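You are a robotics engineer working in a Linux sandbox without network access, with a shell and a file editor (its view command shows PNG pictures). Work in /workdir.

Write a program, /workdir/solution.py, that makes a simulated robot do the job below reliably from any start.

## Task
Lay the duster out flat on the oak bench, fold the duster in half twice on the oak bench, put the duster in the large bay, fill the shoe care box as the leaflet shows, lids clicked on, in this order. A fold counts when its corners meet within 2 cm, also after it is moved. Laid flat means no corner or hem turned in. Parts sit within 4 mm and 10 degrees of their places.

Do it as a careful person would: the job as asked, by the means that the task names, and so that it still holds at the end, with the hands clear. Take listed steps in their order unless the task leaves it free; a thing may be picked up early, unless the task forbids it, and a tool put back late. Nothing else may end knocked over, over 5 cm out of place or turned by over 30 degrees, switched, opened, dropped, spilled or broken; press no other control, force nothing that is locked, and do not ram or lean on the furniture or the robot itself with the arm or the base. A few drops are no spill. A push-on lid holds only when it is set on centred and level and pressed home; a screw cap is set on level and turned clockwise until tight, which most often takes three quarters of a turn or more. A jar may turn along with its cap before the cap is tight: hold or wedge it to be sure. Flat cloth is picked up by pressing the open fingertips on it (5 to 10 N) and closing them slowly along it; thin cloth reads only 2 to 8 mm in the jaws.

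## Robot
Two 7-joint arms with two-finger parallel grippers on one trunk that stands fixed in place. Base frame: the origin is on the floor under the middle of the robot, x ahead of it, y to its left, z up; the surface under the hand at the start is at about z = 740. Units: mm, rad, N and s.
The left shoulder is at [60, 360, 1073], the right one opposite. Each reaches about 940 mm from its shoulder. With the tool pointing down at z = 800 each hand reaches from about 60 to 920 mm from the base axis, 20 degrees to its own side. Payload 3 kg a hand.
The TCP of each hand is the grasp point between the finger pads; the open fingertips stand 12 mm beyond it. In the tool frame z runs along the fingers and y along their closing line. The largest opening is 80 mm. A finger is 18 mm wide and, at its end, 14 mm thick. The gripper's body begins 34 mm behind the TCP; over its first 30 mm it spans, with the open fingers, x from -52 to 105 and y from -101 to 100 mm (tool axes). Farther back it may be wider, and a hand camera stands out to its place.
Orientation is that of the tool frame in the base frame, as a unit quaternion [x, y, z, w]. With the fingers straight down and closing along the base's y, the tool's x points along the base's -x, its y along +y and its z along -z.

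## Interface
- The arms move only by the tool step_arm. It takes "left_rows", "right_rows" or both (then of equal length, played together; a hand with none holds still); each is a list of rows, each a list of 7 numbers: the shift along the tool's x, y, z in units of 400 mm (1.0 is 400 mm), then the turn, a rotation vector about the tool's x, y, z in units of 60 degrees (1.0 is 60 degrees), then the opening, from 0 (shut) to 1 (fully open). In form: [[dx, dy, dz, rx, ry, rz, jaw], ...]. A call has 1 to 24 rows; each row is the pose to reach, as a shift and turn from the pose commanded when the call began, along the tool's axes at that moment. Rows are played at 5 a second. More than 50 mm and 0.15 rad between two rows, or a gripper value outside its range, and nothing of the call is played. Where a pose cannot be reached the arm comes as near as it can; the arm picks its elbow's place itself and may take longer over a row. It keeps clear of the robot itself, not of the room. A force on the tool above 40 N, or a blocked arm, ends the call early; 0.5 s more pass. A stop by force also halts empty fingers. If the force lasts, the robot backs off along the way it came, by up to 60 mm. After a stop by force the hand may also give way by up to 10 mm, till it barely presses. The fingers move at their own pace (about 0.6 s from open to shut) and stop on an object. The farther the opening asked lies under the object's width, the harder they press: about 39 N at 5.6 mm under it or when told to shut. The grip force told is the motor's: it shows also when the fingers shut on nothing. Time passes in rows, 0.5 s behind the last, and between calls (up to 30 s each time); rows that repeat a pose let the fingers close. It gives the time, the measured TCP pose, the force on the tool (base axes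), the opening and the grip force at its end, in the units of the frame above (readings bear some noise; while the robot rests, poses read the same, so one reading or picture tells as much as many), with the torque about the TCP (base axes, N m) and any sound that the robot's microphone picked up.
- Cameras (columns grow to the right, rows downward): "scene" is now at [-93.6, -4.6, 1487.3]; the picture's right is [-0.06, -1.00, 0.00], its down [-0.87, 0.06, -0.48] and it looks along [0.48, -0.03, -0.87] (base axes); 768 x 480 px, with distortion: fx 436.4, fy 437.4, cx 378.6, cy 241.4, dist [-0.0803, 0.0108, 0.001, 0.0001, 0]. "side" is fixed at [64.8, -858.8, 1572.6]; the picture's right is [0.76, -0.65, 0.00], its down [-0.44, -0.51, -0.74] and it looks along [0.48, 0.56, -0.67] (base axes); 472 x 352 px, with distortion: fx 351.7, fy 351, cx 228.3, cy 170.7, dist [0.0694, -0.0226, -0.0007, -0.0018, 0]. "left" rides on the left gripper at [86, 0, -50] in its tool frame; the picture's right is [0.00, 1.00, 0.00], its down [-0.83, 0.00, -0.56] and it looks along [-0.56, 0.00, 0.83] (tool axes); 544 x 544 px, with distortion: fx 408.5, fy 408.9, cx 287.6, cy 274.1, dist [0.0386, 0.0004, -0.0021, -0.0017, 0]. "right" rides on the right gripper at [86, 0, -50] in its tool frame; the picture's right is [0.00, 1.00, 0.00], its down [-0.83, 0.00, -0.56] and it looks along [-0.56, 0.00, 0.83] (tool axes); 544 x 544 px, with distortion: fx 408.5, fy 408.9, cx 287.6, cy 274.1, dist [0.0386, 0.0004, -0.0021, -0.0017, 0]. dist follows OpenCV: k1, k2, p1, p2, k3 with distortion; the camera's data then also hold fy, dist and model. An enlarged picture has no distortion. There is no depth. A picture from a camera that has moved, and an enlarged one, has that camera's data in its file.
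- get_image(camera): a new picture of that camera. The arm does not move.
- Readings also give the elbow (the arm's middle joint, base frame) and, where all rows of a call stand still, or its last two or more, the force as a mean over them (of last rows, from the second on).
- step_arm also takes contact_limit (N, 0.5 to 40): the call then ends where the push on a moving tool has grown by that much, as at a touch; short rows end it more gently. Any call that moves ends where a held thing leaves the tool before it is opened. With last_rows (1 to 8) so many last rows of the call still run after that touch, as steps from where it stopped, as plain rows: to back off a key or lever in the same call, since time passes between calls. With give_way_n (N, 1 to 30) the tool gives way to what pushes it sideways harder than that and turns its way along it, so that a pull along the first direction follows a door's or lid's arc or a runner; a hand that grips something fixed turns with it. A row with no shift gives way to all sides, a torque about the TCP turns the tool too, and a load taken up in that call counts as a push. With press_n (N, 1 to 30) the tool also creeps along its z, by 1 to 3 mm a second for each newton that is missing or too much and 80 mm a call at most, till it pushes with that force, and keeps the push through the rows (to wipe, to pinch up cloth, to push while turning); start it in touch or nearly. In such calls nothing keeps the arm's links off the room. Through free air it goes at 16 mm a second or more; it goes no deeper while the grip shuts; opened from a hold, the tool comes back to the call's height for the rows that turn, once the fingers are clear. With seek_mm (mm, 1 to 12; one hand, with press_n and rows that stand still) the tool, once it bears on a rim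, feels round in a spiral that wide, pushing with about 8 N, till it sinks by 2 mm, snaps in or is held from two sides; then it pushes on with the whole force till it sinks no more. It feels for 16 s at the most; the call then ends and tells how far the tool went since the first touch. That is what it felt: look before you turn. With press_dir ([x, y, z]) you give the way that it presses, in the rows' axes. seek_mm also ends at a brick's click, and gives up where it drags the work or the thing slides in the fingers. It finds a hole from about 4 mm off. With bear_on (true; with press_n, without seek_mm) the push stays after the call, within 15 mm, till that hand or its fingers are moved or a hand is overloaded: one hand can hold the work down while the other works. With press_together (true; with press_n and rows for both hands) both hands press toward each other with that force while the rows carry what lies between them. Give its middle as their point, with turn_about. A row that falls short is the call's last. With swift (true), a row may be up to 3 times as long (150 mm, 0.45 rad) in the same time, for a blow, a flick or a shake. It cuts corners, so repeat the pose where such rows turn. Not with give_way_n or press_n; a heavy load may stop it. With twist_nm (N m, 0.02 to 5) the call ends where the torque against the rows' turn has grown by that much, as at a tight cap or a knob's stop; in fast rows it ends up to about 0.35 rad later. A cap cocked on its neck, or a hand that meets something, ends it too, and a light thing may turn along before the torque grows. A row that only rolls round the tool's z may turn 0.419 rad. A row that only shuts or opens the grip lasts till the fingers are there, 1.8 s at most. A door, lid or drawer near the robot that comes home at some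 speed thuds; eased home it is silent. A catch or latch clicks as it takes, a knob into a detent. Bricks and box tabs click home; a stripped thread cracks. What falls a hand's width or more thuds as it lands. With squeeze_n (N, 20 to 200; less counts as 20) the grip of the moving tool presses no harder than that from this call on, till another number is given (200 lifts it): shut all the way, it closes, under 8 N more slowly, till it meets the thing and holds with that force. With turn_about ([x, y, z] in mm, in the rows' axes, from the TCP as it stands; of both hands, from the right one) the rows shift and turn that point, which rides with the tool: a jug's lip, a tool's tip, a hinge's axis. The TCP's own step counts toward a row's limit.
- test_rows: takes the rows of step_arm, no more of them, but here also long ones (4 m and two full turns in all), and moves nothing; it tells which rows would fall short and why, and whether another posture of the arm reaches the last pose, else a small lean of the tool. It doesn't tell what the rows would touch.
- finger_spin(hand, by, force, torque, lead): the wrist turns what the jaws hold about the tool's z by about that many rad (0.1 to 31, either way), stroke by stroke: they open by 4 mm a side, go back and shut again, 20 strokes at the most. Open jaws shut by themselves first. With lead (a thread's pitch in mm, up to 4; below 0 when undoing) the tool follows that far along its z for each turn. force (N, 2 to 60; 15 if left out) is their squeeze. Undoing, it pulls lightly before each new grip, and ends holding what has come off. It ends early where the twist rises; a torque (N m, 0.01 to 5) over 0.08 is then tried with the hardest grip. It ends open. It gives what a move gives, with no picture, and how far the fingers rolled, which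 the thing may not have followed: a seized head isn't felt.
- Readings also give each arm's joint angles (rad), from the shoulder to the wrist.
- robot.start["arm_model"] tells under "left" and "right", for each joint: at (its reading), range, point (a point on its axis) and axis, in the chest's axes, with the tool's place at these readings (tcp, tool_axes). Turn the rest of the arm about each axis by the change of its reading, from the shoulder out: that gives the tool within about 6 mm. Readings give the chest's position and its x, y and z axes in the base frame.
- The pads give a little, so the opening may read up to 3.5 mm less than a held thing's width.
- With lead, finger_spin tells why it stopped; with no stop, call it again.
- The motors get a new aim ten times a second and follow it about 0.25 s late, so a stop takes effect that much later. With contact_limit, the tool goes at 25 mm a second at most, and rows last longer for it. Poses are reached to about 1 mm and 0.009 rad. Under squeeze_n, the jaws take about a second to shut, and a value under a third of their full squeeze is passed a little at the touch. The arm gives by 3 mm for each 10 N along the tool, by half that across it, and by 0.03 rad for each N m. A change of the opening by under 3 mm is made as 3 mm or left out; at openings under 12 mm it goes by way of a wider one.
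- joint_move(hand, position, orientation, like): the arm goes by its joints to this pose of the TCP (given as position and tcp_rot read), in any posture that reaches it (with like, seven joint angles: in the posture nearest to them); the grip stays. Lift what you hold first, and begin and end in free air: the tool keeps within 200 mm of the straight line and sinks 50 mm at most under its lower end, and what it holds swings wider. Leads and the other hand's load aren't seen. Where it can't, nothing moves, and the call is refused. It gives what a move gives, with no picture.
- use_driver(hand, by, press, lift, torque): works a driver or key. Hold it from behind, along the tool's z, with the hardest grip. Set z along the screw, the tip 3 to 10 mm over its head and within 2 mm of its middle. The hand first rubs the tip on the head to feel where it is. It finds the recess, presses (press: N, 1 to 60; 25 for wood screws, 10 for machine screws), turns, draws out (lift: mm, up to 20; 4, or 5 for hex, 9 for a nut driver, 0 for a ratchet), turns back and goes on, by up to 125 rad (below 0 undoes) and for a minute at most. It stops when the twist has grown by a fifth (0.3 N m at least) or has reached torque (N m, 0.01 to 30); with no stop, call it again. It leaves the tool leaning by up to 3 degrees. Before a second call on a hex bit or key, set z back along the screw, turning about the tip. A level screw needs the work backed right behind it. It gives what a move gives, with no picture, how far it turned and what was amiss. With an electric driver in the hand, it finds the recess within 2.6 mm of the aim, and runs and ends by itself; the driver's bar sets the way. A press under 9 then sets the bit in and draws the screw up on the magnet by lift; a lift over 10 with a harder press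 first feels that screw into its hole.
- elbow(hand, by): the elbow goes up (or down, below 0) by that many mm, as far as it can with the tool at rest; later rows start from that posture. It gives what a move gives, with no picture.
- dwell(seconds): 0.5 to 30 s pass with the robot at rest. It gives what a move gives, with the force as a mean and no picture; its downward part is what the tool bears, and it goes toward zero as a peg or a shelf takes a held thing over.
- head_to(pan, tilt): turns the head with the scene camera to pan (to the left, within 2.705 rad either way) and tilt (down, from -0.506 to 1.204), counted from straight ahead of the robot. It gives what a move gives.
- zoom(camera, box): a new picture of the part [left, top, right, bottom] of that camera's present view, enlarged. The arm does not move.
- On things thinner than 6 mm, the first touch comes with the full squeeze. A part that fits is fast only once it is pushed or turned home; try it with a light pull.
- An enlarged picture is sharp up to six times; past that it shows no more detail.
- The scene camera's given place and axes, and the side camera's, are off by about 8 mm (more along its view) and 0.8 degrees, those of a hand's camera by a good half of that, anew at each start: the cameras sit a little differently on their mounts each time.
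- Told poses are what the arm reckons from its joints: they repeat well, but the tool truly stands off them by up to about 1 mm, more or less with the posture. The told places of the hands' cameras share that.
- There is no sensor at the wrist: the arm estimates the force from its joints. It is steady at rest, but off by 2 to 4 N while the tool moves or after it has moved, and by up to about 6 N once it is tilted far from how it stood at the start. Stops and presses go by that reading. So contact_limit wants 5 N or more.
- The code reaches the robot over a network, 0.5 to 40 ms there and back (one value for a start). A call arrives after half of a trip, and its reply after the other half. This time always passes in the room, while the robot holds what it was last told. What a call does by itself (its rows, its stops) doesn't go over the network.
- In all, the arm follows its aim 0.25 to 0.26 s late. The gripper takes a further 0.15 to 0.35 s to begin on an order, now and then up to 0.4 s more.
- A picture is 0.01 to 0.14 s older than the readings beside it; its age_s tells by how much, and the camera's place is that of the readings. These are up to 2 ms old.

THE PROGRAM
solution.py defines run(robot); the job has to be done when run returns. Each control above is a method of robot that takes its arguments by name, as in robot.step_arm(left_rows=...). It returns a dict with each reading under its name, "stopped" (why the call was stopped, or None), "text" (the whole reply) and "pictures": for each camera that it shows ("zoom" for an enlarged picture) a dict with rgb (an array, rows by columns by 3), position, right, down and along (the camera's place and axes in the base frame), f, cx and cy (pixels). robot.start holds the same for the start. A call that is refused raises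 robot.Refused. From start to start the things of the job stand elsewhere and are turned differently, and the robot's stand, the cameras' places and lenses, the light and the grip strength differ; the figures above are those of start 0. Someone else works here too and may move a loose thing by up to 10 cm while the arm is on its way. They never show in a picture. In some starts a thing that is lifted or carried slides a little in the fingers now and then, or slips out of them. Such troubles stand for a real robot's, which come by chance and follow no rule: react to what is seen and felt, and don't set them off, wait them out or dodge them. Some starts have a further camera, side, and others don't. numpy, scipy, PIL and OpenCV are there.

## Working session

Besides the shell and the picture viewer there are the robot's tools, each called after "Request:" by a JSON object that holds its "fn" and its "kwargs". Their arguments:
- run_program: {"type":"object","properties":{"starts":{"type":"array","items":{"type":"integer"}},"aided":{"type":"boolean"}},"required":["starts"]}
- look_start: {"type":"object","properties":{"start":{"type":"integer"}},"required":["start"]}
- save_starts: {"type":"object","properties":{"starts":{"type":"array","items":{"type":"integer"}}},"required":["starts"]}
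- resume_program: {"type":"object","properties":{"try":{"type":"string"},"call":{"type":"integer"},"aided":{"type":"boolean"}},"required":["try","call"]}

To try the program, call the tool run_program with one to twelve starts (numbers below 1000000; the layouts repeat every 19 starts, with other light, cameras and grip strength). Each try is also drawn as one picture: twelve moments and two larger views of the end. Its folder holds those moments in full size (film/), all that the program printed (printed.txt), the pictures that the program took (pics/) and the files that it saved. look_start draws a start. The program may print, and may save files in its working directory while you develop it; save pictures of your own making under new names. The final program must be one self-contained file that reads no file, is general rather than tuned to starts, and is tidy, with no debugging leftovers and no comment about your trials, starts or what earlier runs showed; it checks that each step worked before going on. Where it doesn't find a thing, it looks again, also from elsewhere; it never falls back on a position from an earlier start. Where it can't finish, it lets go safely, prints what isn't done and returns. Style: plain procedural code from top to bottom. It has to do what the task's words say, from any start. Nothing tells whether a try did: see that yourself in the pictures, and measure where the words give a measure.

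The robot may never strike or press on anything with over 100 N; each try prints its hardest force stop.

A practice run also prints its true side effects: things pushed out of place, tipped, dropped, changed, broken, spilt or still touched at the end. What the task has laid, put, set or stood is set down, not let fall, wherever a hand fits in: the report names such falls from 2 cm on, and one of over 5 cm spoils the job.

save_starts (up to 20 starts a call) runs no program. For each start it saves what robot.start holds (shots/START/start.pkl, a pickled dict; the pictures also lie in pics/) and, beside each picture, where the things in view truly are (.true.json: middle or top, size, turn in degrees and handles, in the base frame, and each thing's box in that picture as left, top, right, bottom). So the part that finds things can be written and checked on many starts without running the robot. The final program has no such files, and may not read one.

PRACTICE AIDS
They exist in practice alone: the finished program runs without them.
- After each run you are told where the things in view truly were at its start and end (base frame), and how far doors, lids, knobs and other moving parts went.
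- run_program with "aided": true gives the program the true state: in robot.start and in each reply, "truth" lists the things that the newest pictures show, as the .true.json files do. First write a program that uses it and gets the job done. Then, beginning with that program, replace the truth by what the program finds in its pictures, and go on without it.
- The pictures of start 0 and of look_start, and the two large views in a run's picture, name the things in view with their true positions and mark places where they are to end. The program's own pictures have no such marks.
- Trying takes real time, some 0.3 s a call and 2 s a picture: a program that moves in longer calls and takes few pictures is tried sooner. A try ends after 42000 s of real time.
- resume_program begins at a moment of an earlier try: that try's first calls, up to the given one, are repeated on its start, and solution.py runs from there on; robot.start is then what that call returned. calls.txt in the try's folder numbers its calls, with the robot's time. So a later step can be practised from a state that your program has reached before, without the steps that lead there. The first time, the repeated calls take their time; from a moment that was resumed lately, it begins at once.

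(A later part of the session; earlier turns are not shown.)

```bash
cd /workdir && cat src/d_work.py
```

```text
# ---------------------------------------------------------------- handling the duster

def has_cloth(hand):
    return now.jaw[hand] == 0 and opening(hand) > 0.6


def carry(ways, step=45.0):
    """A move with cloth in the hands."""
    go(ways, step)
    if any(not has_cloth(hand) or np.linalg.norm(position(hand) - way[-1][0]) > 15 for hand, way in ways.items()):
        raise Stuck('the duster slipped or caught')


def rolled(turn, way, degrees):
    """The rotation with the finger on the side of a bearing lowered."""
    return Rot.from_rotvec(np.radians(degrees) * unit(way + 90)) * turn


def drawn_back(p, turn, least=0):
    """The rotation, tipped so that the wrist stays clear of the trunk."""
    return Rot.from_rotvec([0, max(np.radians(least), np.arcsin(np.clip((380 - p[0]) / 210, 0, 0.65))), 0]) * turn


def touch_down(grips, jaw, height):
    travel({hand: [(at(p, BENCH + 60), leaned(hand, p, turn), jaw)] for hand, (p, turn) in grips.items()})
    go({hand: [(at(p, BENCH + height), None, None)] for hand, (p, _) in grips.items()}, step=25)


def let_fall(hands, jaw, lift=100):
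    """Opens the fingers on the bench and draws back."""
    play({hand: [(position(hand) - lift * t * now.turn[hand].apply(UP), now.turn[hand], jaw) for t in (0, 0, 0.2, 0.6, 1)]
          for hand in hands})


def pinched(hands, thinnest=0.6):
    """Whether all these hands have a hem; if not, they let go again."""
    if any(now.reading[hand + '_gripper_force'] < 25 for hand in hands):
        stay(hands, 2, 0, squeeze_n=60)
    note('pinched', [(hand, position(hand), opening(hand)) for hand in hands])
    if all(thinnest < opening(hand) < 14 for hand in hands):
        if rise(hands, 4) or all(map(has_cloth, hands)) and rise(hands, 4):
            return True
    let_fall(hands, 40)
    return False


def pinch(grips, jaw=40, height=16):
    """Presses the open fingertips on the cloth and closes them along it."""
    touch_down(grips, jaw, height)
    play({hand: [(position(hand), now.turn[hand], wide) for wide in [jaw] * (height - 13) + [0]] for hand in grips},
         press_n=7, squeeze_n=60)
    return pinched(list(grips))


def work_place():
    """The middle of the far hem of a duster that is spread between the box and the tray."""
    right, left = placed(BOX_RIM[:, :3], now.box)[:, 1].max() + 165, now.tray[:, 1].min() - 180
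    x = min(now.edge + 305, max(660, now.edge + 285), now.leaflet[0] - 100)
    return np.array([x, min(max(40, right), left), BENCH])


def raised_tip(hand, first, tip):
    """A tip of the outline in a first picture, found again by a hand's camera and placed at its true height."""
    pic = picture(hand)
    note_keep(hand[0], pic)
    rim = outline(pic, tip.at, 110)
    best, least = tip, 12.0
    for other in tips(rim) if rim is not None else []:
        slopes = [(view['at'] - t.at) / (view['at'][2] - t.at[2]) for view, t in ((first, tip), (pic, other))]
        gap, closing = other.at - tip.at, slopes[0] - slopes[1]
        height = np.clip(gap @ closing / (closing @ closing + 0.02), 0, 25)
        miss = np.linalg.norm(gap - height * closing)
        if miss < least and abs(wrap(other.inward - tip.inward)) < 40:
            other.at = other.at + height * slopes[1]
            other.inward += wrap(tip.inward - other.inward) / 2
            best, least = other, miss
    note_corner('tip %s %s' % (_fmt([least, best.inward, *best.hems]), _fmt([tip.flaw, tip.inward])), best.at)
    return best


def take_corner(hand, way, across):
    """Pinches the corner that sticks out farthest along a bearing: across its first hem, or else by its point."""
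    for deeper in (0, 0, 2, 3):
        pic, rim = look_at_duster()
        found = [tip for tip in tips(rim) if tip.flaw < 6] or tips(rim)
        if not found:
            break
        tip = max(found, key=lambda tip: tip.at @ unit(way) - 5 * tip.flaw)
        turn = leaned(hand, tip.at, facing(tip.inward + (-45 if across else 90)))
        travel({hand: [(at(tip.at, BENCH + 160), turn, 40)]})
        travel({hand: [(at(tip.at, BENCH + 105), None, None)]})
        tip = raised_tip(hand, pic, tip)
        if across:
            heading = tip.hems[0] - 8
            if pinch({hand: (tip.at + 14 * unit(heading) + (11 + deeper) * unit(heading + 90), facing(heading))}):
                return
        elif pinch({hand: (tip.at + (11 + deeper) * unit(tip.inward), facing(tip.inward + 90))}):
            return
        park(hand)
    raise Stuck('no corner of the duster could be picked up')


def lay_out(headings):
    """Hangs the duster from two corners, pulls their hem taut and draws it over the bench's edge onto the bench."""
    far, y, _ = work_place()

    def held_at(x, half, z):
        return {hand: (p, drawn_back(p, facing(headings[hand])), None)
                for hand in HANDS for p in [np.array([x, y + SIDE[hand] * half, BENCH + z])]}

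    x = now.edge + 130
    carry(together({hand: (position(hand) + 120 * UP, None, None) for hand in HANDS},
                   held_at(x, 92, 355), held_at(x, 107, 355)), 38)
    go(together(held_at(x, 146, 355)), step=10, contact_limit=7)
    half = apart(position('left'), position('right')) / 2 - 3
    note('span', 2 * half + 6)
    way = [(now.edge - 25, 355), (now.edge - 25, 245), (now.edge + 30, 160), (now.edge + 110, 90), (far - 60, 55), (far, 22)]
    carry(together(*(held_at(x, half, z) for x, z in way)), 32)
    let_fall(HANDS, 36)
    now.duster = np.array([far - 135, y, BENCH])


def smooth_corner(hand, way):
    """Presses down the ridge that a hand has left beneath it in a hem which faces along a bearing."""
    p, out = at(position(hand), BENCH), unit(way)
    go({hand: [(p + 11 * out + z * UP, None, 0) for z in (50, 30)]})
    go({hand: [(p + 5 * out + 24 * UP, None, None), (p + out + 14 * UP, None, None)]}, step=4)
    stay([hand], 3, press_n=6)
    move(hand, p + 110 * UP, jaw=60)


def spread_duster():
    """Lays the duster out flat and gives its outline."""
    for _ in range(3):
        take_corner('left', -45, across=False)
        p = position('left')
        carry({'left': [(p + 70 * UP, None, None), (at(p + [30, 155, 0], BENCH + 110), facing(-70), None)]}, 35)
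        take_corner('right', -105, across=True)
        lay_out({'left': 68, 'right': 65})
        smooth_corner('right', -25)
        park(*HANDS)
        flat = folded_as(DUSTER, DUSTER, 2)
        if flat is not None:
            return flat
    raise Stuck('the duster does not lie flat')


def slide_duster(shape, goal, heading, turn):
    """Slides and turns the folded duster on the bench under the right hand's fingertips."""
    travel({'right': [(at(shape.middle, BENCH + 110), facing(heading), 80)]})
    move('right', at(shape.middle, BENCH + 23), step=30)
    stay(['right'], 5, press_n=7)
    note('slide from', position('right')[2], force('right')[2], turn)
    p, rows = position('right'), min(20, int(max(abs(turn) / 6, apart(shape.middle, goal) / 18)) + 2)
    play({'right': [(p + at(goal - shape.middle, 0) * t, facing(heading + turn * min(1, t / 0.85)), 80)
                    for t in np.linspace(0, 1, rows + 1)]}, press_n=7)
    rise(['right'], 70)
    park('right')
    now.duster = goal


def turn_strip(strip):
    """Turns the strip so that it points away from the robot, with its fold on the left."""
    off = strip.yaw - 90
    for _ in range(4):
        slide_duster(strip, work_place() - [125, 0, 0], off + 90, -off)
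        strip = folded_as(DUSTER, DUSTER / 2 - 2, 4)
        if strip is None:
            raise Stuck('the first fold has come apart')
        off = strip.yaw
        if abs(off) < 8 and apart(strip.middle, work_place() - [125, 0, 0]) < 40:
            break
    return strip


def fold(shape, pitch, trail):
    """Lifts the duster by its middle, so that its halves hang together, and draws them over the bench's edge onto it."""
    note('M', pitch, trail, 'true-est', (np.mean(true_things('duster')[0]['own_corners'], 0) - shape.middle)[0])
    way, half = shape.yaw, shape.sides[1::2].mean() / 2 - 21
    touch_down({hand: (shape.middle + half * unit(way + 90 * SIDE[hand]), facing(way - 90 * SIDE[hand], pitch))
                for hand in HANDS}, 80, 21)

    # The fingers raise a tall pleat while they press, and shut on it only when they are off the bench.
    stay(HANDS, 6, press_n=7)
    play({hand: [(position(hand), now.turn[hand], jaw) for jaw in (80, 13)] for hand in HANDS}, press_n=7, squeeze_n=60)
    note_hand('right', 'closed1')
    go({hand: [(at(position(hand), BENCH + 26), None, max(13, opening(hand)))] for hand in HANDS})
    stay(HANDS, 2, 0, squeeze_n=60)
    note_hand('right', 'closed2')
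    if not pinched(HANDS):
        raise Stuck("the duster's middle could not be picked up")
    x, y, _ = (position('left') + position('right')) / 2

    def held_at(x, y, z, way=0.0, least=0):
        return {hand: (p, drawn_back(p, facing(way - 90 * SIDE[hand], pitch), least), None)
                for hand in HANDS for p in [at([x, y, 0] + half * unit(way + 90 * SIDE[hand]), BENCH + z)]}

    lane = max(y, -75) if pitch else y
    carry(together(held_at(x, y, 90, way), held_at(x, y, 175, way), held_at(now.edge - 28, lane, 175, 0, trail)), 25)
    note_hand('right', 'hang'); note([opening(hand) for hand in HANDS])
    way = ((-28, 95), (0, 78), (60, 65), (185, 45), (220, 28))
    carry(together(*(held_at(now.edge + x, lane, z, 0, trail) for x, z in way)), 18)
    note_hand('right', 'landed2')
    let_fall(HANDS, 36)
    go({hand: [(position(hand) + [0, 30 * SIDE[hand], 40], None, 80)] for hand in HANDS})
    park(*HANDS)
    now.duster = np.array([now.edge + 175, lane, BENCH])


def fold_twice(flat):
    """Folds the duster, turns it and folds it again; gives its outline."""
    fold(flat, 0, 15)
    strip = folded_as(DUSTER / 2, DUSTER, 4)
    if strip is None:
        raise Stuck('the first fold is not even')
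    fold(turn_strip(strip), 10, (0, 8)[variant() % 2])
    return packet_seen(180)


def packet_seen(yaw):
    packet = folded_as(DUSTER / 2, DUSTER / 2 + 2, 8, yaw)
    if packet is None:
        raise Stuck('the duster does not lie folded in four')
    return packet


def beside_bay(packet, distance):
    """Slides the folded duster to a distance from the bay's middle, its fold toward it; gives its outline there."""
    for _ in range(4):
        bay, yaw = placed(BAY, now.box)[0], now.box[3] + 90
        way = next((way for way in yaw + np.arange(20) if (bay + distance * unit(way))[0] + 76 * np.abs(unit(way)).sum()
                    < now.leaflet[0] - 12), yaw + 20)
        if apart(packet.middle, bay + distance * unit(way)) < 14 and abs(way - packet.yaw) < 7:
            break
        slide_duster(packet, bay + distance * unit(way), 25 - (way - packet.yaw) / 2, way - packet.yaw)
        packet = packet_seen(way)
    return packet


def take_by_fold(packet):
    """Pinches the crest of the second fold without pressing on it; tells whether both its layers are held."""
    crest, way = (packet.corners[0] + packet.corners[3]) / 2, packet.yaw
    for deeper, thinnest in ((0, 2.6), (3, 2.6), (6, 0.6)):
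        travel({'right': [(at(crest, BENCH + 120), facing(way - 90), 30)]})
        pic = picture('right')
        note_keep('r', pic)
        rim = outline(pic, crest, 110, 8, strict=True)
        line = None if rim is None else hem(rim, crest, way + 90, -45, 45)
        if line is None:
            break
        note('spine', crossing(line, (crest, unit(way))) - crest, bearing(line[1]) - way - 90)
        crest = crossing(line, (crest, unit(way)))
        touch_down({'right': (crest + (8 + deeper) * unit(way), rolled(facing(way - 90), way + 180, 3))}, 30 + 2 * deeper, 20 - deeper * 0.7)
        stay(['right'], 2, 0, squeeze_n=60)
        if pinched(['right'], thinnest):
            return True
    park('right')
    return False


def stow_duster(packet):
    """Draws the folded duster by its fold over the wall of the large bay and lays it inside."""
    for _ in range(1):
        packet = beside_bay(packet, 222)
        if take_by_fold(packet):
            break
        packet = packet_seen(packet.yaw)
    else:
        raise Stuck('the folded duster could not be picked up')

    def over_bay(y, z, share):
        way = now.box[3] + 90 + share * (packet.yaw - now.box[3] - 90)
        return at(placed(BAY, now.box)[0] + y * unit(way), BENCH + z), facing(way - 90), None

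    carry({'right': [(at(position('right') - 10 * unit(packet.yaw), BENCH + 50), facing(packet.yaw - 90), None),
                     over_bay(105, 75, 1)]}, 22)
    if place_seen(picture('right'), now.box) is None:
        now.box = max((now.box, 0.3), spot_box(close_up(now.box, 260), now.box, 220), key=lambda found: found[1])[0]
        note('box moved', now.box)
    carry({'right': [over_bay(*point) for point in ((50, 75, 1), (5, 57, 0.7), (-46, 41, 0.3), (-66, 29, 0))]}, 22)
    let_fall(['right'], 30)
    park('right')
    _dev.yaw = now.box[3] + 90
    find_box()
    if not duster_in_bay():
        raise Stuck('the duster does not lie inside the bay')
```

Request:
{"fn": "run_program", "kwargs": {"starts": [342,343,344,345,346,347,348,349,351,353,354,357], "aided": true}}

```text
start 342: the program ran to its end; ended at 114 s after 77 calls; force stops 0; side effects: none; picture: runs/061_start342/film.png
truly, at the start (base frame, mm): duster middle [439.0, -38.0, 758.0], its own corners [[504.0, -127.0, 757.0], [449.0, -74.0, 741.0], [364.0, -21.0, 741.0], [402.0, -136.0, 746.0]], 27% lying open; oak bench top [645.0, -62.0, 740.0], turned -90.0 degrees; large bay top [488.0, -406.0, 748.0], turned -96.0 degrees; shoe care box middle [550.0, -412.0, 758.0], turned -96.0 degrees; polish tin middle [471.0, 247.0, 755.0], turned -94.0 degrees; polish tin middle [482.0, 397.0, 755.0], turned -94.0 degrees; polish tin middle [476.0, 322.0, 755.0], turned -94.0 degrees; polish dauber middle [692.0, 326.0, 790.0], turned -94.0 degrees; polish dauber middle [697.0, 386.0, 790.0], turned -94.0 degrees; shining brush middle [631.0, 270.0, 763.0], turned -94.0 degrees; polish lid middle [561.0, 316.0, 750.0], turned -94.0 degrees; polish lid middle [555.0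, 241.0, 750.0], turned -94.0 degrees; polish lid middle [567.0, 390.0, 750.0], turned -94.0 degrees; polish tray middle [576.0, 315.0, 756.0], turned -94.0 degrees; shoe care leaflet middle [775.0, -62.0, 873.0], turned -90.0 degrees
truly, at the end (base frame, mm): duster middle [422.0, 9.0, 743.0], its own corners [[359.0, 157.0, 741.0], [355.0, 152.0, 742.0], [359.0, -143.0, 750.0], [358.0, -135.0, 748.0]], 48% lying open; oak bench top [645.0, -62.0, 740.0], turned -90.0 degrees; large bay top [488.0, -406.0, 748.0], turned -96.0 degrees; shoe care box middle [550.0, -412.0, 758.0], turned -96.0 degrees; polish tin middle [471.0, 247.0, 755.0], turned -94.0 degrees; polish tin middle [482.0, 397.0, 755.0], turned -94.0 degrees; polish tin middle [476.0, 322.0, 755.0], turned -94.0 degrees; polish dauber middle [692.0, 326.0, 790.0], turned -94.0 degrees; polish dauber middle [697.0, 386.0, 790.0], turned -94.0 degrees; shining brush middle [631.0, 270.0, 763.0], turned -94.0 degrees; polish lid middle [561.0, 316.0, 750.0], turned -94.0 degrees; polish lid middle [555.0, 241.0, 750.0], turned -94.0 degrees; polish lid middle [567.0, 390.0, 750.0], turned -94.0 degrees; polish tray middle [576.0, 315.0, 756.0], turned -94.0 degrees; yellow t-shirt middle [742.0, 549.0, 772.0], its own corners (two of the hem, then the upper outer ends) [[821.0, 553.0, 741.0], [749.0, 545.0, 741.0], [693.0, 648.0, 741.0], [796.0, 472.0, 741.0]], the middle of its top edge [658.0, 572.0, 745.0], 20% lying open

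start 343: the program ran to its end; ended at 117 s after 77 calls; force stops 0; side effects: none; picture: runs/061_start343/film.png
truly, at the start (base frame, mm): duster middle [539.0, -138.0, 758.0], its own corners [[604.0, -227.0, 757.0], [549.0, -174.0, 741.0], [464.0, -121.0, 741.0], [502.0, -236.0, 746.0]], 27% lying open; oak bench top [745.0, -162.0, 740.0], turned -90.0 degrees; large bay top [546.0, -499.0, 748.0], turned -82.0 degrees; shoe care box middle [608.0, -490.0, 758.0], turned -82.0 degrees; polish tin middle [563.0, 116.0, 755.0], turned -91.0 degrees; polish tin middle [564.0, 266.0, 755.0], turned -91.0 degrees; polish tin middle [564.0, 191.0, 755.0], turned -91.0 degrees; polish dauber middle [779.0, 209.0, 790.0], turned -91.0 degrees; polish dauber middle [779.0, 269.0, 790.0], turned -91.0 degrees; shining brush middle [721.0, 149.0, 763.0], turned -91.0 degrees; polish lid middle [649.0, 190.0, 750.0], turned -91.0 degrees; polish lid middle [648.0, 115.0, 750.0], turned -91.0 degrees; polish lid middle [649.0, 265.0, 750.0], turned -91.0 degrees
truly, at the end (base frame, mm): duster middle [517.0, -105.0, 744.0], its own corners [[450.0, 39.0, 741.0], [467.0, 44.0, 742.0], [451.0, -249.0, 754.0], [452.0, -250.0, 749.0]], 45% lying open; oak bench top [745.0, -162.0, 740.0], turned -90.0 degrees; large bay top [546.0, -499.0, 748.0], turned -82.0 degrees; shoe care box middle [608.0, -490.0, 758.0], turned -82.0 degrees; polish tin middle [563.0, 116.0, 755.0], turned -91.0 degrees; polish tin middle [564.0, 266.0, 755.0], turned -91.0 degrees; polish tin middle [564.0, 191.0, 755.0], turned -91.0 degrees; polish dauber middle [779.0, 209.0, 790.0], turned -91.0 degrees; polish dauber middle [779.0, 269.0, 790.0], turned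 -91.0 degrees; shining brush middle [721.0, 149.0, 763.0], turned -91.0 degrees; polish lid middle [649.0, 190.0, 750.0], turned -91.0 degrees; polish lid middle [648.0, 115.0, 750.0], turned -91.0 degrees; polish lid middle [649.0, 265.0, 750.0], turned -91.0 degrees; polish tray middle [664.0, 190.0, 756.0], turned -91.0 degrees

start 344: the program ran to its end; ended at 208 s after 135 calls; force stops 0; side effects: none; picture: runs/061_start344/film.png
truly, at the start (base frame, mm): duster middle [539.0, 62.0, 758.0], its own corners [[604.0, -27.0, 757.0], [549.0, 26.0, 741.0], [464.0, 79.0, 741.0], [502.0, -36.0, 746.0]], 27% lying open; oak bench top [745.0, 38.0, 740.0], turned -90.0 degrees; large bay top [617.0, -260.0, 748.0], turned -98.0 degrees; shoe care box middle [679.0, -268.0, 758.0], turned -98.0 degrees; polish tin middle [560.0, 293.0, 755.0], turned -90.0 degrees; polish tin middle [560.0, 443.0, 755.0], turned -90.0 degrees; polish tin middle [560.0, 368.0, 755.0], turned -90.0 degrees; polish dauber middle [775.0, 388.0, 790.0], turned -90.0 degrees; polish dauber middle [775.0, 448.0, 790.0], turned -90.0 degrees; shining brush middle [718.0, 328.0, 763.0], turned -90.0 degrees; polish lid middle [645.0, 368.0, 750.0], turned -90.0 degrees; polish lid middle [645.0, 293.0, 750.0], turned -90.0 degrees; polish lid middle [645.0, 443.0, 750.0], turned -90.0 degrees; polish tray middle [660.0, 368.0, 756.0], turned -90.0 degrees; shoe care leaflet middle [875.0, 38.0, 873.0], turned -90.0 degrees
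truly, at the end (base frame, mm): duster middle [618.0, -266.0, 753.0], its own corners [[566.0, -179.0, 753.0], [563.0, -200.0, 755.0], [562.0, -185.0, 749.0], [569.0, -182.0, 750.0]], 24% lying open; oak bench top [745.0, 38.0, 740.0], turned -90.0 degrees; large bay top [617.0, -260.0, 748.0], turned -98.0 degrees; shoe care box middle [679.0, -268.0, 758.0], turned -98.0 degrees; polish tin middle [560.0, 293.0, 755.0], turned -90.0 degrees; polish tin middle [560.0, 443.0, 755.0], turned -90.0 degrees; polish tin middle [560.0, 368.0, 755.0], turned -90.0 degrees; polish dauber middle [775.0, 388.0, 790.0], turned -90.0 degrees; polish dauber middle [775.0, 448.0, 790.0], turned -90.0 degrees; shining brush middle [718.0, 328.0, 763.0], turned -90.0 degrees; polish lid middle [645.0, 368.0, 750.0], turned -90.0 degrees; polish lid middle [645.0, 293.0, 750.0], turned -90.0 degrees; polish lid middle [645.0, 443.0, 750.0], turned -90.0 degrees; polish tray middle [660.0, 368.0, 756.0], turned -90.0 degrees

start 345: the program ran to its end; ended at 221 s after 143 calls; force stops 0; side effects: none; picture: runs/061_start345/film.png
truly, at the start (base frame, mm): duster middle [539.0, -38.0, 758.0], its own corners [[604.0, -127.0, 757.0], [549.0, -74.0, 741.0], [464.0, -21.0, 741.0], [502.0, -136.0, 746.0]], 27% lying open; oak bench top [745.0, -62.0, 740.0], turned -90.0 degrees; large bay top [568.0, -354.0, 748.0], turned -105.0 degrees; shoe care box middle [629.0, -370.0, 758.0], turned -105.0 degrees; polish tin middle [574.0, 218.0, 755.0], turned -91.0 degrees; polish tin middle [576.0, 368.0, 755.0], turned -91.0 degrees; polish tin middle [575.0, 293.0, 755.0], turned -91.0 degrees; polish dauber middle [790.0, 310.0, 790.0], turned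 -91.0 degrees; polish dauber middle [791.0, 370.0, 790.0], turned -91.0 degrees; shining brush middle [733.0, 251.0, 763.0], turned -91.0 degrees; polish lid middle [660.0, 292.0, 750.0], turned -91.0 degrees; polish lid middle [659.0, 217.0, 750.0], turned -91.0 degrees; polish lid middle [661.0, 367.0, 750.0], turned -91.0 degrees; polish tray middle [675.0, 292.0, 756.0], turned -91.0 degrees; shoe care leaflet middle [875.0, -62.0, 873.0], turned -90.0 degrees
truly, at the end (base frame, mm): duster middle [568.0, -352.0, 754.0], its own corners [[511.0, -272.0, 751.0], [508.0, -284.0, 752.0], [518.0, -274.0, 749.0], [531.0, -262.0, 751.0]], 25% lying open; oak bench top [745.0, -62.0, 740.0], turned -90.0 degrees; large bay top [568.0, -354.0, 748.0], turned -105.0 degrees; shoe care box middle [629.0, -370.0, 758.0], turned -105.0 degrees; polish tin middle [574.0, 218.0, 755.0], turned -91.0 degrees; polish tin middle [576.0, 368.0, 755.0], turned -91.0 degrees; polish tin middle [575.0, 293.0, 755.0], turned -91.0 degrees; polish dauber middle [790.0, 310.0, 790.0], turned -91.0 degrees; polish dauber middle [791.0, 370.0, 790.0], turned -91.0 degrees; shining brush middle [733.0, 251.0, 763.0], turned -91.0 degrees; polish lid middle [660.0, 292.0, 750.0], turned -91.0 degrees; polish lid middle [659.0, 217.0, 750.0], turned -91.0 degrees; polish lid middle [661.0, 367.0, 750.0], turned -91.0 degrees; polish tray middle [675.0, 292.0, 756.0], turned -91.0 degrees

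start 346: the program ran to its end; ended at 121 s after 86 calls; force stops 0; side effects: none; picture: runs/061_start346/film.png
truly, at the start (base frame, mm): duster middle [489.0, 12.0, 758.0], its own corners [[554.0, -77.0, 757.0], [499.0, -24.0, 741.0], [414.0, 29.0, 741.0], [452.0, -86.0, 746.0]], 27% lying open; oak bench top [695.0, -12.0, 740.0], turned -90.0 degrees; large bay top [536.0, -343.0, 748.0], turned -97.0 degrees; shoe care box middle [598.0, -350.0, 758.0], turned -97.0 degrees; polish tin middle [510.0, 244.0, 755.0], turned -90.0 degrees; polish tin middle [510.0, 394.0, 755.0], turned -90.0 degrees; polish tin middle [510.0, 319.0, 755.0], turned -90.0 degrees; polish dauber middle [725.0, 338.0, 790.0], turned -90.0 degrees; polish dauber middle [725.0, 398.0, 790.0], turned -90.0 degrees; shining brush middle [668.0, 278.0, 763.0], turned -90.0 degrees; polish lid middle [595.0, 318.0, 750.0], turned -90.0 degrees; polish lid middle [595.0, 243.0, 750.0], turned -90.0 degrees; polish lid middle [595.0, 393.0, 750.0], turned -90.0 degrees; polish tray middle [610.0, 318.0, 756.0], turned -90.0 degrees; shoe care leaflet middle [825.0, -12.0, 873.0], turned -90.0 degrees
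truly, at the end (base frame, mm): duster middle [478.0, 13.0, 744.0], its own corners [[324.0, -33.0, 741.0], [330.0, -35.0, 743.0], [618.0, -68.0, 752.0], [610.0, -67.0, 749.0]], 47% lying open; oak bench top [695.0, -12.0, 740.0], turned -90.0 degrees; large bay top [536.0, -343.0, 748.0], turned -97.0 degrees; shoe care box middle [598.0, -350.0, 758.0], turned -97.0 degrees; polish tin middle [510.0, 244.0, 755.0], turned -90.0 degrees; polish tin middle [510.0, 394.0, 755.0], turned -90.0 degrees; polish tin middle [510.0, 319.0, 755.0], turned -90.0 degrees; polish dauber middle [725.0, 338.0, 790.0], turned -90.0 degrees; polish dauber middle [725.0, 398.0, 790.0], turned -90.0 degrees; shining brush middle [668.0, 278.0, 763.0], turned -90.0 degrees; polish lid middle [595.0, 318.0, 750.0], turned -90.0 degrees; polish lid middle [595.0, 243.0, 750.0], turned -90.0 degrees; polish lid middle [595.0, 393.0, 750.0], turned -90.0 degrees; polish tray middle [610.0, 318.0, 756.0], turned -90.0 degrees

start 347: the program ran to its end; ended at 214 s after 145 calls; force stops 0; side effects: none; picture: runs/061_start347/film.png
truly, at the start (base frame, mm): duster middle [489.0, 62.0, 758.0], its own corners [[554.0, -27.0, 757.0], [499.0, 26.0, 741.0], [414.0, 79.0, 741.0], [452.0, -36.0, 746.0]], 27% lying open; oak bench top [695.0, 38.0, 740.0], turned -90.0 degrees; large bay top [540.0, -303.0, 748.0], turned -97.0 degrees; shoe care box middle [602.0, -311.0, 758.0], turned -97.0 degrees; polish tin middle [507.0, 316.0, 755.0], turned -95.0 degrees; polish tin middle [520.0, 466.0, 755.0], turned -95.0 degrees; polish tin middle [513.0, 391.0, 755.0], turned -95.0 degrees; polish dauber middle [729.0, 392.0, 790.0], turned -95.0 degrees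; polish dauber middle [734.0, 452.0, 790.0], turned -95.0 degrees; shining brush middle [667.0, 338.0, 763.0], turned -95.0 degrees; polish lid middle [598.0, 384.0, 750.0], turned -95.0 degrees; polish lid middle [591.0, 309.0, 750.0], turned -95.0 degrees; polish lid middle [605.0, 458.0, 750.0], turned -95.0 degrees; polish tray middle [613.0, 382.0, 756.0], turned -95.0 degrees; shoe care leaflet middle [825.0, 38.0, 873.0], turned -90.0 degrees
truly, at the end (base frame, mm): duster middle [541.0, -299.0, 755.0], its own corners [[489.0, -208.0, 751.0], [485.0, -231.0, 754.0], [485.0, -226.0, 749.0], [489.0, -228.0, 751.0]], 25% lying open; oak bench top [695.0, 38.0, 740.0], turned -90.0 degrees; large bay top [540.0, -303.0, 748.0], turned -97.0 degrees; shoe care box middle [602.0, -311.0, 758.0], turned -97.0 degrees; polish tin middle [507.0, 316.0, 755.0], turned -95.0 degrees; polish tin middle [520.0, 466.0, 755.0], turned -95.0 degrees; polish tin middle [513.0, 391.0, 755.0], turned -95.0 degrees; polish dauber middle [729.0, 392.0, 790.0], turned -95.0 degrees; polish dauber middle [734.0, 452.0, 790.0], turned -95.0 degrees; shining brush middle [667.0, 338.0, 763.0], turned -95.0 degrees; polish lid middle [598.0, 384.0, 750.0], turned -95.0 degrees; polish lid middle [591.0, 309.0, 750.0], turned -95.0 degrees; polish lid middle [605.0, 458.0, 750.0], turned -95.0 degrees; polish tray middle [613.0, 382.0, 756.0], turned -95.0 degrees

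start 348: the program ran to its end; ended at 213 s after 137 calls; force stops 1, the hardest at 40 N; side effects: none; picture: runs/061_start348/film.png
truly, at the start (base frame, mm): duster middle [439.0, 12.0, 758.0], its own corners [[504.0, -77.0, 757.0], [449.0, -24.0, 741.0], [364.0, 29.0, 741.0], [402.0, -86.0, 746.0]], 27% lying open; oak bench top [645.0, -12.0, 740.0], turned -90.0 degrees; large bay top [481.0, -314.0, 748.0], turned -121.0 degrees; shoe care box middle [535.0, -346.0, 758.0], turned -121.0 degrees; polish tin middle [474.0, 269.0, 755.0], turned -90.0 degrees; polish tin middle [473.0, 419.0, 755.0], turned -90.0 degrees; polish tin middle [473.0, 344.0, 755.0], turned -90.0 degrees; polish dauber middle [688.0, 366.0, 790.0], turned -90.0 degrees; polish dauber middle [688.0, 426.0, 790.0], turned -90.0 degrees; shining brush middle [632.0, 305.0, 763.0], turned -90.0 degrees; polish lid middle [558.0, 344.0, 750.0], turned -90.0 degrees; polish lid middle [559.0, 269.0, 750.0], turned -90.0 degrees; polish lid middle [558.0, 419.0, 750.0], turned -90.0 degrees; polish tray middle [573.0, 345.0, 756.0], turned -90.0 degrees; shoe care leaflet middle [775.0, -12.0, 873.0], turned -90.0 degrees
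truly, at the end (base frame, mm): duster middle [478.0, -318.0, 755.0], its own corners [[457.0, -217.0, 752.0], [446.0, -234.0, 753.0], [462.0, -225.0, 749.0], [454.0, -232.0, 751.0]], 26% lying open; oak bench top [645.0, -12.0, 740.0], turned -90.0 degrees; large bay top [481.0, -314.0, 748.0], turned -121.0 degrees; shoe care box middle [535.0, -346.0, 758.0], turned -121.0 degrees; polish tin middle [474.0, 269.0, 755.0], turned -90.0 degrees; polish tin middle [473.0, 419.0, 755.0], turned -90.0 degrees; polish tin middle [473.0, 344.0, 755.0], turned -90.0 degrees; polish dauber middle [688.0, 366.0, 790.0], turned -90.0 degrees; polish dauber middle [688.0, 426.0, 790.0], turned -90.0 degrees; shining brush middle [632.0, 305.0, 763.0], turned -90.0 degrees; polish lid middle [558.0, 344.0, 750.0], turned -90.0 degrees; polish lid middle [559.0, 269.0, 750.0], turned -90.0 degrees; polish lid middle [558.0, 419.0, 750.0], turned -90.0 degrees; polish tray middle [573.0, 345.0, 756.0], turned -90.0 degrees; yellow t-shirt middle [742.0, 599.0, 772.0], its own corners (two of the hem, then the upper outer ends) [[821.0, 603.0, 741.0], [749.0, 595.0, 741.0], [693.0, 698.0, 741.0], [796.0, 522.0, 741.0]], the middle of its top edge [658.0, 622.0, 745.0], 20% lying open

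start 349: the program ran to its end; ended at 206 s after 136 calls; force stops 0; side effects: none; picture: runs/061_start349/film.png
truly, at the start (base frame, mm): duster middle [439.0, -38.0, 758.0], its own corners [[504.0, -127.0, 757.0], [449.0, -74.0, 741.0], [364.0, -21.0, 741.0], [402.0, -136.0, 746.0]], 27% lying open; oak bench top [645.0, -62.0, 740.0], turned -90.0 degrees; large bay top [466.0, -317.0, 748.0], turned -117.0 degrees; shoe care box middle [522.0, -345.0, 758.0], turned -117.0 degrees; polish tin middle [493.0, 231.0, 755.0], turned -91.0 degrees; polish tin middle [494.0, 381.0, 755.0], turned -91.0 degrees; polish tin middle [493.0, 306.0, 755.0], turned -91.0 degrees; polish dauber middle [709.0, 324.0, 790.0], turned -91.0 degrees; polish dauber middle [709.0, 384.0, 790.0], turned -91.0 degrees; shining brush middle [651.0, 264.0, 763.0], turned -91.0 degrees; polish lid middle [578.0, 305.0, 750.0], turned -91.0 degrees; polish lid middle [578.0, 230.0, 750.0], turned -91.0 degrees; polish lid middle [579.0, 380.0, 750.0], turned -91.0 degrees; shoe care leaflet middle [781.0, -58.0, 873.0], turned -90.0 degrees; polish tray middle [593.0, 305.0, 756.0], turned -91.0 degrees
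truly, at the end (base frame, mm): duster middle [464.0, -325.0, 755.0], its own corners [[439.0, -232.0, 755.0], [427.0, -244.0, 753.0], [439.0, -228.0, 749.0], [442.0, -233.0, 751.0]], 24% lying open; oak bench top [645.0, -62.0, 740.0], turned -90.0 degrees; large bay top [466.0, -317.0, 748.0], turned -117.0 degrees; shoe care box middle [522.0, -345.0, 758.0], turned -117.0 degrees; polish tin middle [493.0, 231.0, 755.0], turned -91.0 degrees; polish tin middle [494.0, 381.0, 755.0], turned -91.0 degrees; polish tin middle [493.0, 306.0, 755.0], turned -91.0 degrees; polish dauber middle [709.0, 324.0, 790.0], turned -91.0 degrees; polish dauber middle [709.0, 384.0, 790.0], turned -91.0 degrees; shining brush middle [651.0, 264.0, 763.0], turned -91.0 degrees; polish lid middle [578.0, 305.0, 750.0], turned -91.0 degrees; polish lid middle [578.0, 230.0, 750.0], turned -91.0 degrees; polish lid middle [579.0, 380.0, 750.0], turned -91.0 degrees; polish tray middle [593.0, 305.0, 756.0], turned -91.0 degrees; yellow t-shirt middle [742.0, 549.0, 772.0], its own corners (two of the hem, then the upper outer ends) [[821.0, 553.0, 741.0], [749.0, 545.0, 741.0], [693.0, 648.0, 741.0], [796.0, 472.0, 741.0]], the middle of its top edge [658.0, 572.0, 745.0], 20% lying open

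start 351: the program ran to its end; ended at 213 s after 144 calls; force stops 0; side effects: none; picture: runs/061_start351/film.png
truly, at the start (base frame, mm): duster middle [489.0, 62.0, 758.0], its own corners [[554.0, -27.0, 757.0], [499.0, 26.0, 741.0], [414.0, 79.0, 741.0], [452.0, -36.0, 746.0]], 27% lying open; oak bench top [695.0, 38.0, 740.0], turned -90.0 degrees; large bay top [555.0, -264.0, 748.0], turned -121.0 degrees; shoe care box middle [609.0, -296.0, 758.0], turned -121.0 degrees; polish tin middle [538.0, 334.0, 755.0], turned -93.0 degrees; polish tin middle [546.0, 484.0, 755.0], turned -93.0 degrees; polish tin middle [542.0, 409.0, 755.0], turned -93.0 degrees; polish dauber middle [758.0, 418.0, 790.0], turned -93.0 degrees; polish dauber middle [761.0, 478.0, 790.0], turned -93.0 degrees; shining brush middle [698.0, 361.0, 763.0], turned -93.0 degrees; polish lid middle [627.0, 405.0, 750.0], turned -93.0 degrees; polish lid middle [623.0, 330.0, 750.0], turned -93.0 degrees; polish lid middle [631.0, 480.0, 750.0], turned -93.0 degrees; polish tray middle [642.0, 404.0, 756.0], turned -93.0 degrees; shoe care leaflet middle [835.0, 43.0, 873.0], turned -90.0 degrees; yellow t-shirt middle [792.0, 649.0, 772.0], its own corners (two of the hem, then the upper outer ends) [[871.0, 653.0, 741.0], [799.0, 645.0, 741.0], [743.0, 748.0, 741.0], [846.0, 572.0, 741.0]], the middle of its top edge [708.0, 672.0, 745.0], 20% lying open
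truly, at the end (base frame, mm): duster middle [550.0, -274.0, 753.0], its own corners [[536.0, -184.0, 757.0], [513.0, -198.0, 754.0], [506.0, -170.0, 749.0], [530.0, -183.0, 751.0]], 27% lying open; oak bench top [695.0, 38.0, 740.0], turned -90.0 degrees; large bay top [555.0, -264.0, 748.0], turned -121.0 degrees; shoe care box middle [609.0, -296.0, 758.0], turned -121.0 degrees; polish tin middle [538.0, 334.0, 755.0], turned -93.0 degrees; polish tin middle [546.0, 484.0, 755.0], turned -93.0 degrees; polish tin middle [542.0, 409.0, 755.0], turned -93.0 degrees; polish dauber middle [758.0, 418.0, 790.0], turned -93.0 degrees; polish dauber middle [761.0, 478.0, 790.0], turned -93.0 degrees; shining brush middle [698.0, 361.0, 763.0], turned -93.0 degrees; polish lid middle [627.0, 405.0, 750.0], turned -93.0 degrees; polish lid middle [623.0, 330.0, 750.0], turned -93.0 degrees; polish lid middle [631.0, 480.0, 750.0], turned -93.0 degrees; polish tray middle [642.0, 404.0, 756.0], turned -93.0 degrees

start 353: the program ran to its end; ended at 202 s after 131 calls; force stops 0; side effects: none; picture: runs/061_start353/film.png
truly, at the start (base frame, mm): duster middle [439.0, -88.0, 758.0], its own corners [[504.0, -177.0, 757.0], [449.0, -124.0, 741.0], [364.0, -71.0, 741.0], [402.0, -186.0, 746.0]], 27% lying open; oak bench top [645.0, -112.0, 740.0], turned -90.0 degrees; large bay top [478.0, -354.0, 748.0], turned -117.0 degrees; shoe care box middle [534.0, -382.0, 758.0], turned -117.0 degrees; polish tin middle [478.0, 170.0, 755.0], turned -87.0 degrees; polish tin middle [470.0, 319.0, 755.0], turned -87.0 degrees; polish tin middle [474.0, 245.0, 755.0], turned -87.0 degrees; polish dauber middle [688.0, 276.0, 790.0], turned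 -87.0 degrees; polish dauber middle [685.0, 336.0, 790.0], turned -87.0 degrees; shining brush middle [634.0, 213.0, 763.0], turned -87.0 degrees; polish lid middle [559.0, 249.0, 750.0], turned -87.0 degrees; polish lid middle [563.0, 174.0, 750.0], turned -87.0 degrees; polish lid middle [555.0, 324.0, 750.0], turned -87.0 degrees; polish tray middle [574.0, 250.0, 756.0], turned -87.0 degrees; shoe care leaflet middle [775.0, -112.0, 873.0], turned -90.0 degrees
truly, at the end (base frame, mm): duster middle [479.0, -356.0, 753.0], its own corners [[460.0, -267.0, 758.0], [441.0, -270.0, 753.0], [447.0, -267.0, 749.0], [444.0, -268.0, 749.0]], 25% lying open; oak bench top [645.0, -112.0, 740.0], turned -90.0 degrees; large bay top [478.0, -354.0, 748.0], turned -117.0 degrees; shoe care box middle [534.0, -382.0, 758.0], turned -117.0 degrees; polish tin middle [478.0, 170.0, 755.0], turned -87.0 degrees; polish tin middle [470.0, 319.0, 755.0], turned -87.0 degrees; polish tin middle [474.0, 245.0, 755.0], turned -87.0 degrees; polish dauber middle [688.0, 276.0, 790.0], turned -87.0 degrees; polish dauber middle [685.0, 336.0, 790.0], turned -87.0 degrees; shining brush middle [634.0, 213.0, 763.0], turned -87.0 degrees; polish lid middle [559.0, 249.0, 750.0], turned -87.0 degrees; polish lid middle [563.0, 174.0, 750.0], turned -87.0 degrees; polish lid middle [555.0, 324.0, 750.0], turned -87.0 degrees; polish tray middle [574.0, 250.0, 756.0], turned -87.0 degrees; yellow t-shirt middle [742.0, 499.0, 772.0], its own corners (two of the hem, then the upper outer ends) [[821.0, 503.0, 741.0], [749.0, 495.0, 741.0], [693.0, 598.0, 741.0], [797.0, 422.0, 741.0]], the middle of its top edge [658.0, 522.0, 745.0], 20% lying open; shoe care leaflet middle [775.0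, -112.0, 873.0], turned -90.0 degrees

start 354: the program ran to its end; ended at 137 s after 89 calls; force stops 0; side effects: none; picture: runs/061_start354/film.png
truly, at the start (base frame, mm): duster middle [439.0, -138.0, 758.0], its own corners [[504.0, -227.0, 757.0], [449.0, -174.0, 741.0], [364.0, -121.0, 741.0], [402.0, -236.0, 746.0]], 27% lying open; oak bench top [645.0, -162.0, 740.0], turned -90.0 degrees; large bay top [458.0, -450.0, 748.0], turned -115.0 degrees; shoe care box middle [515.0, -475.0, 758.0], turned -115.0 degrees; polish tin middle [458.0, 122.0, 755.0], turned -94.0 degrees; polish tin middle [469.0, 272.0, 755.0], turned -94.0 degrees; polish tin middle [464.0, 197.0, 755.0], turned -94.0 degrees; polish dauber middle [680.0, 201.0, 790.0], turned -94.0 degrees; polish dauber middle [684.0, 261.0, 790.0], turned -94.0 degrees; shining brush middle [618.0, 145.0, 763.0], turned -94.0 degrees; polish lid middle [549.0, 190.0, 750.0], turned -94.0 degrees; polish lid middle [543.0, 116.0, 750.0], turned -94.0 degrees; polish lid middle [554.0, 265.0, 750.0], turned -94.0 degrees; shoe care leaflet middle [788.0, -174.0, 873.0], turned -92.0 degrees; polish tray middle [563.0, 189.0, 756.0], turned -94.0 degrees
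truly, at the end (base frame, mm): duster middle [425.0, -111.0, 744.0], its own corners [[280.0, -175.0, 741.0], [275.0, -160.0, 742.0], [566.0, -182.0, 756.0], [569.0, -177.0, 748.0]], 46% lying open; oak bench top [645.0, -162.0, 740.0], turned -90.0 degrees; large bay top [458.0, -450.0, 748.0], turned -115.0 degrees; shoe care box middle [515.0, -475.0, 758.0], turned -115.0 degrees; polish tin middle [458.0, 122.0, 755.0], turned -94.0 degrees; polish tin middle [469.0, 272.0, 755.0], turned -94.0 degrees; polish tin middle [464.0, 197.0, 755.0], turned -94.0 degrees; polish dauber middle [680.0, 201.0, 790.0], turned -94.0 degrees; polish dauber middle [684.0, 261.0, 790.0], turned -94.0 degrees; shining brush middle [618.0, 145.0, 763.0], turned -94.0 degrees; polish lid middle [549.0, 190.0, 750.0], turned -94.0 degrees; polish lid middle [543.0, 116.0, 750.0], turned -94.0 degrees; polish lid middle [554.0, 265.0, 750.0], turned -94.0 degrees; yellow t-shirt middle [742.0, 449.0, 772.0], its own corners (two of the hem, then the upper outer ends) [[821.0, 453.0, 741.0], [749.0, 445.0, 741.0], [693.0, 548.0, 741.0], [797.0, 372.0, 741.0]], the middle of its top edge [658.0, 472.0, 745.0], 20% lying open; polish tray middle [563.0, 189.0, 756.0], turned -94.0 degrees; shoe care leaflet middle [788.0, -174.0, 873.0], turned -92.0 degrees

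start 357: the program ran to its end; ended at 149 s after 104 calls; force stops 6, the hardest at 43 N; side effects: sc box is still touched; sc cloth is still touched; picture: runs/061_start357/film.png
truly, at the start (base frame, mm): duster middle [589.0, 12.0, 758.0], its own corners [[654.0, -77.0, 757.0], [599.0, -23.0, 741.0], [514.0, 29.0, 741.0], [552.0, -86.0, 746.0]], 27% lying open; oak bench top [795.0, -12.0, 740.0], turned -90.0 degrees; large bay top [605.0, -251.0, 748.0], turned -112.0 degrees; shoe care box middle [664.0, -274.0, 758.0], turned -112.0 degrees; polish tin middle [608.0, 295.0, 755.0], turned -98.0 degrees; polish tin middle [629.0, 443.0, 755.0], turned -98.0 degrees; polish tin middle [619.0, 369.0, 755.0], turned -98.0 degrees; polish dauber middle [835.0, 359.0, 790.0], turned -98.0 degrees; polish dauber middle [843.0, 418.0, 790.0], turned -98.0 degrees; shining brush middle [770.0, 307.0, 763.0], turned -98.0 degrees; polish lid middle [703.0, 357.0, 750.0], turned -98.0 degrees; polish lid middle [692.0, 283.0, 750.0], turned -98.0 degrees; polish lid middle [713.0, 431.0, 750.0], turned -98.0 degrees; polish tray middle [718.0, 355.0, 756.0], turned -98.0 degrees
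truly, at the end (base frame, mm): duster middle [628.0, 67.0, 756.0], its own corners [[747.0, 215.0, 756.0], [464.0, 157.0, 741.0], [553.0, -75.0, 745.0], [730.0, 61.0, 841.0]], 70% lying open; oak bench top [795.0, -12.0, 740.0], turned -90.0 degrees; large bay top [586.0, -208.0, 748.0], turned -115.0 degrees; shoe care box middle [643.0, -235.0, 758.0], turned -115.0 degrees; polish tin middle [608.0, 295.0, 755.0], turned -98.0 degrees; polish tin middle [629.0, 443.0, 755.0], turned -98.0 degrees; polish tin middle [619.0, 369.0, 755.0], turned -98.0 degrees; polish dauber middle [835.0, 359.0, 790.0], turned -98.0 degrees; polish dauber middle [843.0, 418.0, 790.0], turned -98.0 degrees; shining brush middle [770.0, 307.0, 763.0], turned -98.0 degrees; polish lid middle [703.0, 357.0, 750.0], turned -98.0 degrees; polish lid middle [692.0, 283.0, 750.0], turned -98.0 degrees; polish lid middle [713.0, 431.0, 750.0], turned -98.0 degrees; shoe care leaflet middle [936.0, -12.0, 873.0], turned -90.0 degrees; polish tray middle [718.0, 355.0, 756.0], turned -98.0 degrees
```

```bash
cd /workdir; cat dev/ml.sh; for s in 342 343 344 345 346 347; do echo "=== $s"; cut -c1-190 runs/061_start$s/printed.txt | sed -n '/ M /,$p' | head -60; done | head -230
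```

```text
#!/bin/bash
# usage: ml.sh run: second-fold log
for d in $(ls -d /workdir/runs/$1_start* | sort -V); do echo -n "== ${d##*start} "; grep FOLD1 $d/log.txt | tail -1 | cut -d' ' -f3- | sed -E 's/\[74.,7..\].*//' | tr '\n' ' '; grep -E "PRINT|Error|TEXT stopped" $d/log.txt | cut -d' ' -f2- | cut -c1-60 | tr '\n' ';'
sed -n '/ M /,/=====/p' $d/log.txt | grep -vE "TEXT|place|box|untwisted|END|slide from|spine|PRINT|${2:-zzz}" | cut -d' ' -f2- | sed -E 's/pinched \[\[(right|left),\[[^]]*,([0-9.]*)\],([0-9.]*)\]\]/P z\2 o\3/; s/pinched .*\],([0-9.]*)\],.*\],([0-9.]*)\]\]/P \1 \2/; s/(bay .*) z7.*/\1/; s/SPREAD /S/; s/ z74. \[\[/ (/' | cut -c1-110 | uniq | awk '{printf "%s%s", $0, (length($0) > 40 ? "\n  " : "; ")} END {print ""}'; done
=== 342
=== 343
=== 344
=== 345
=== 346
=== 347
```

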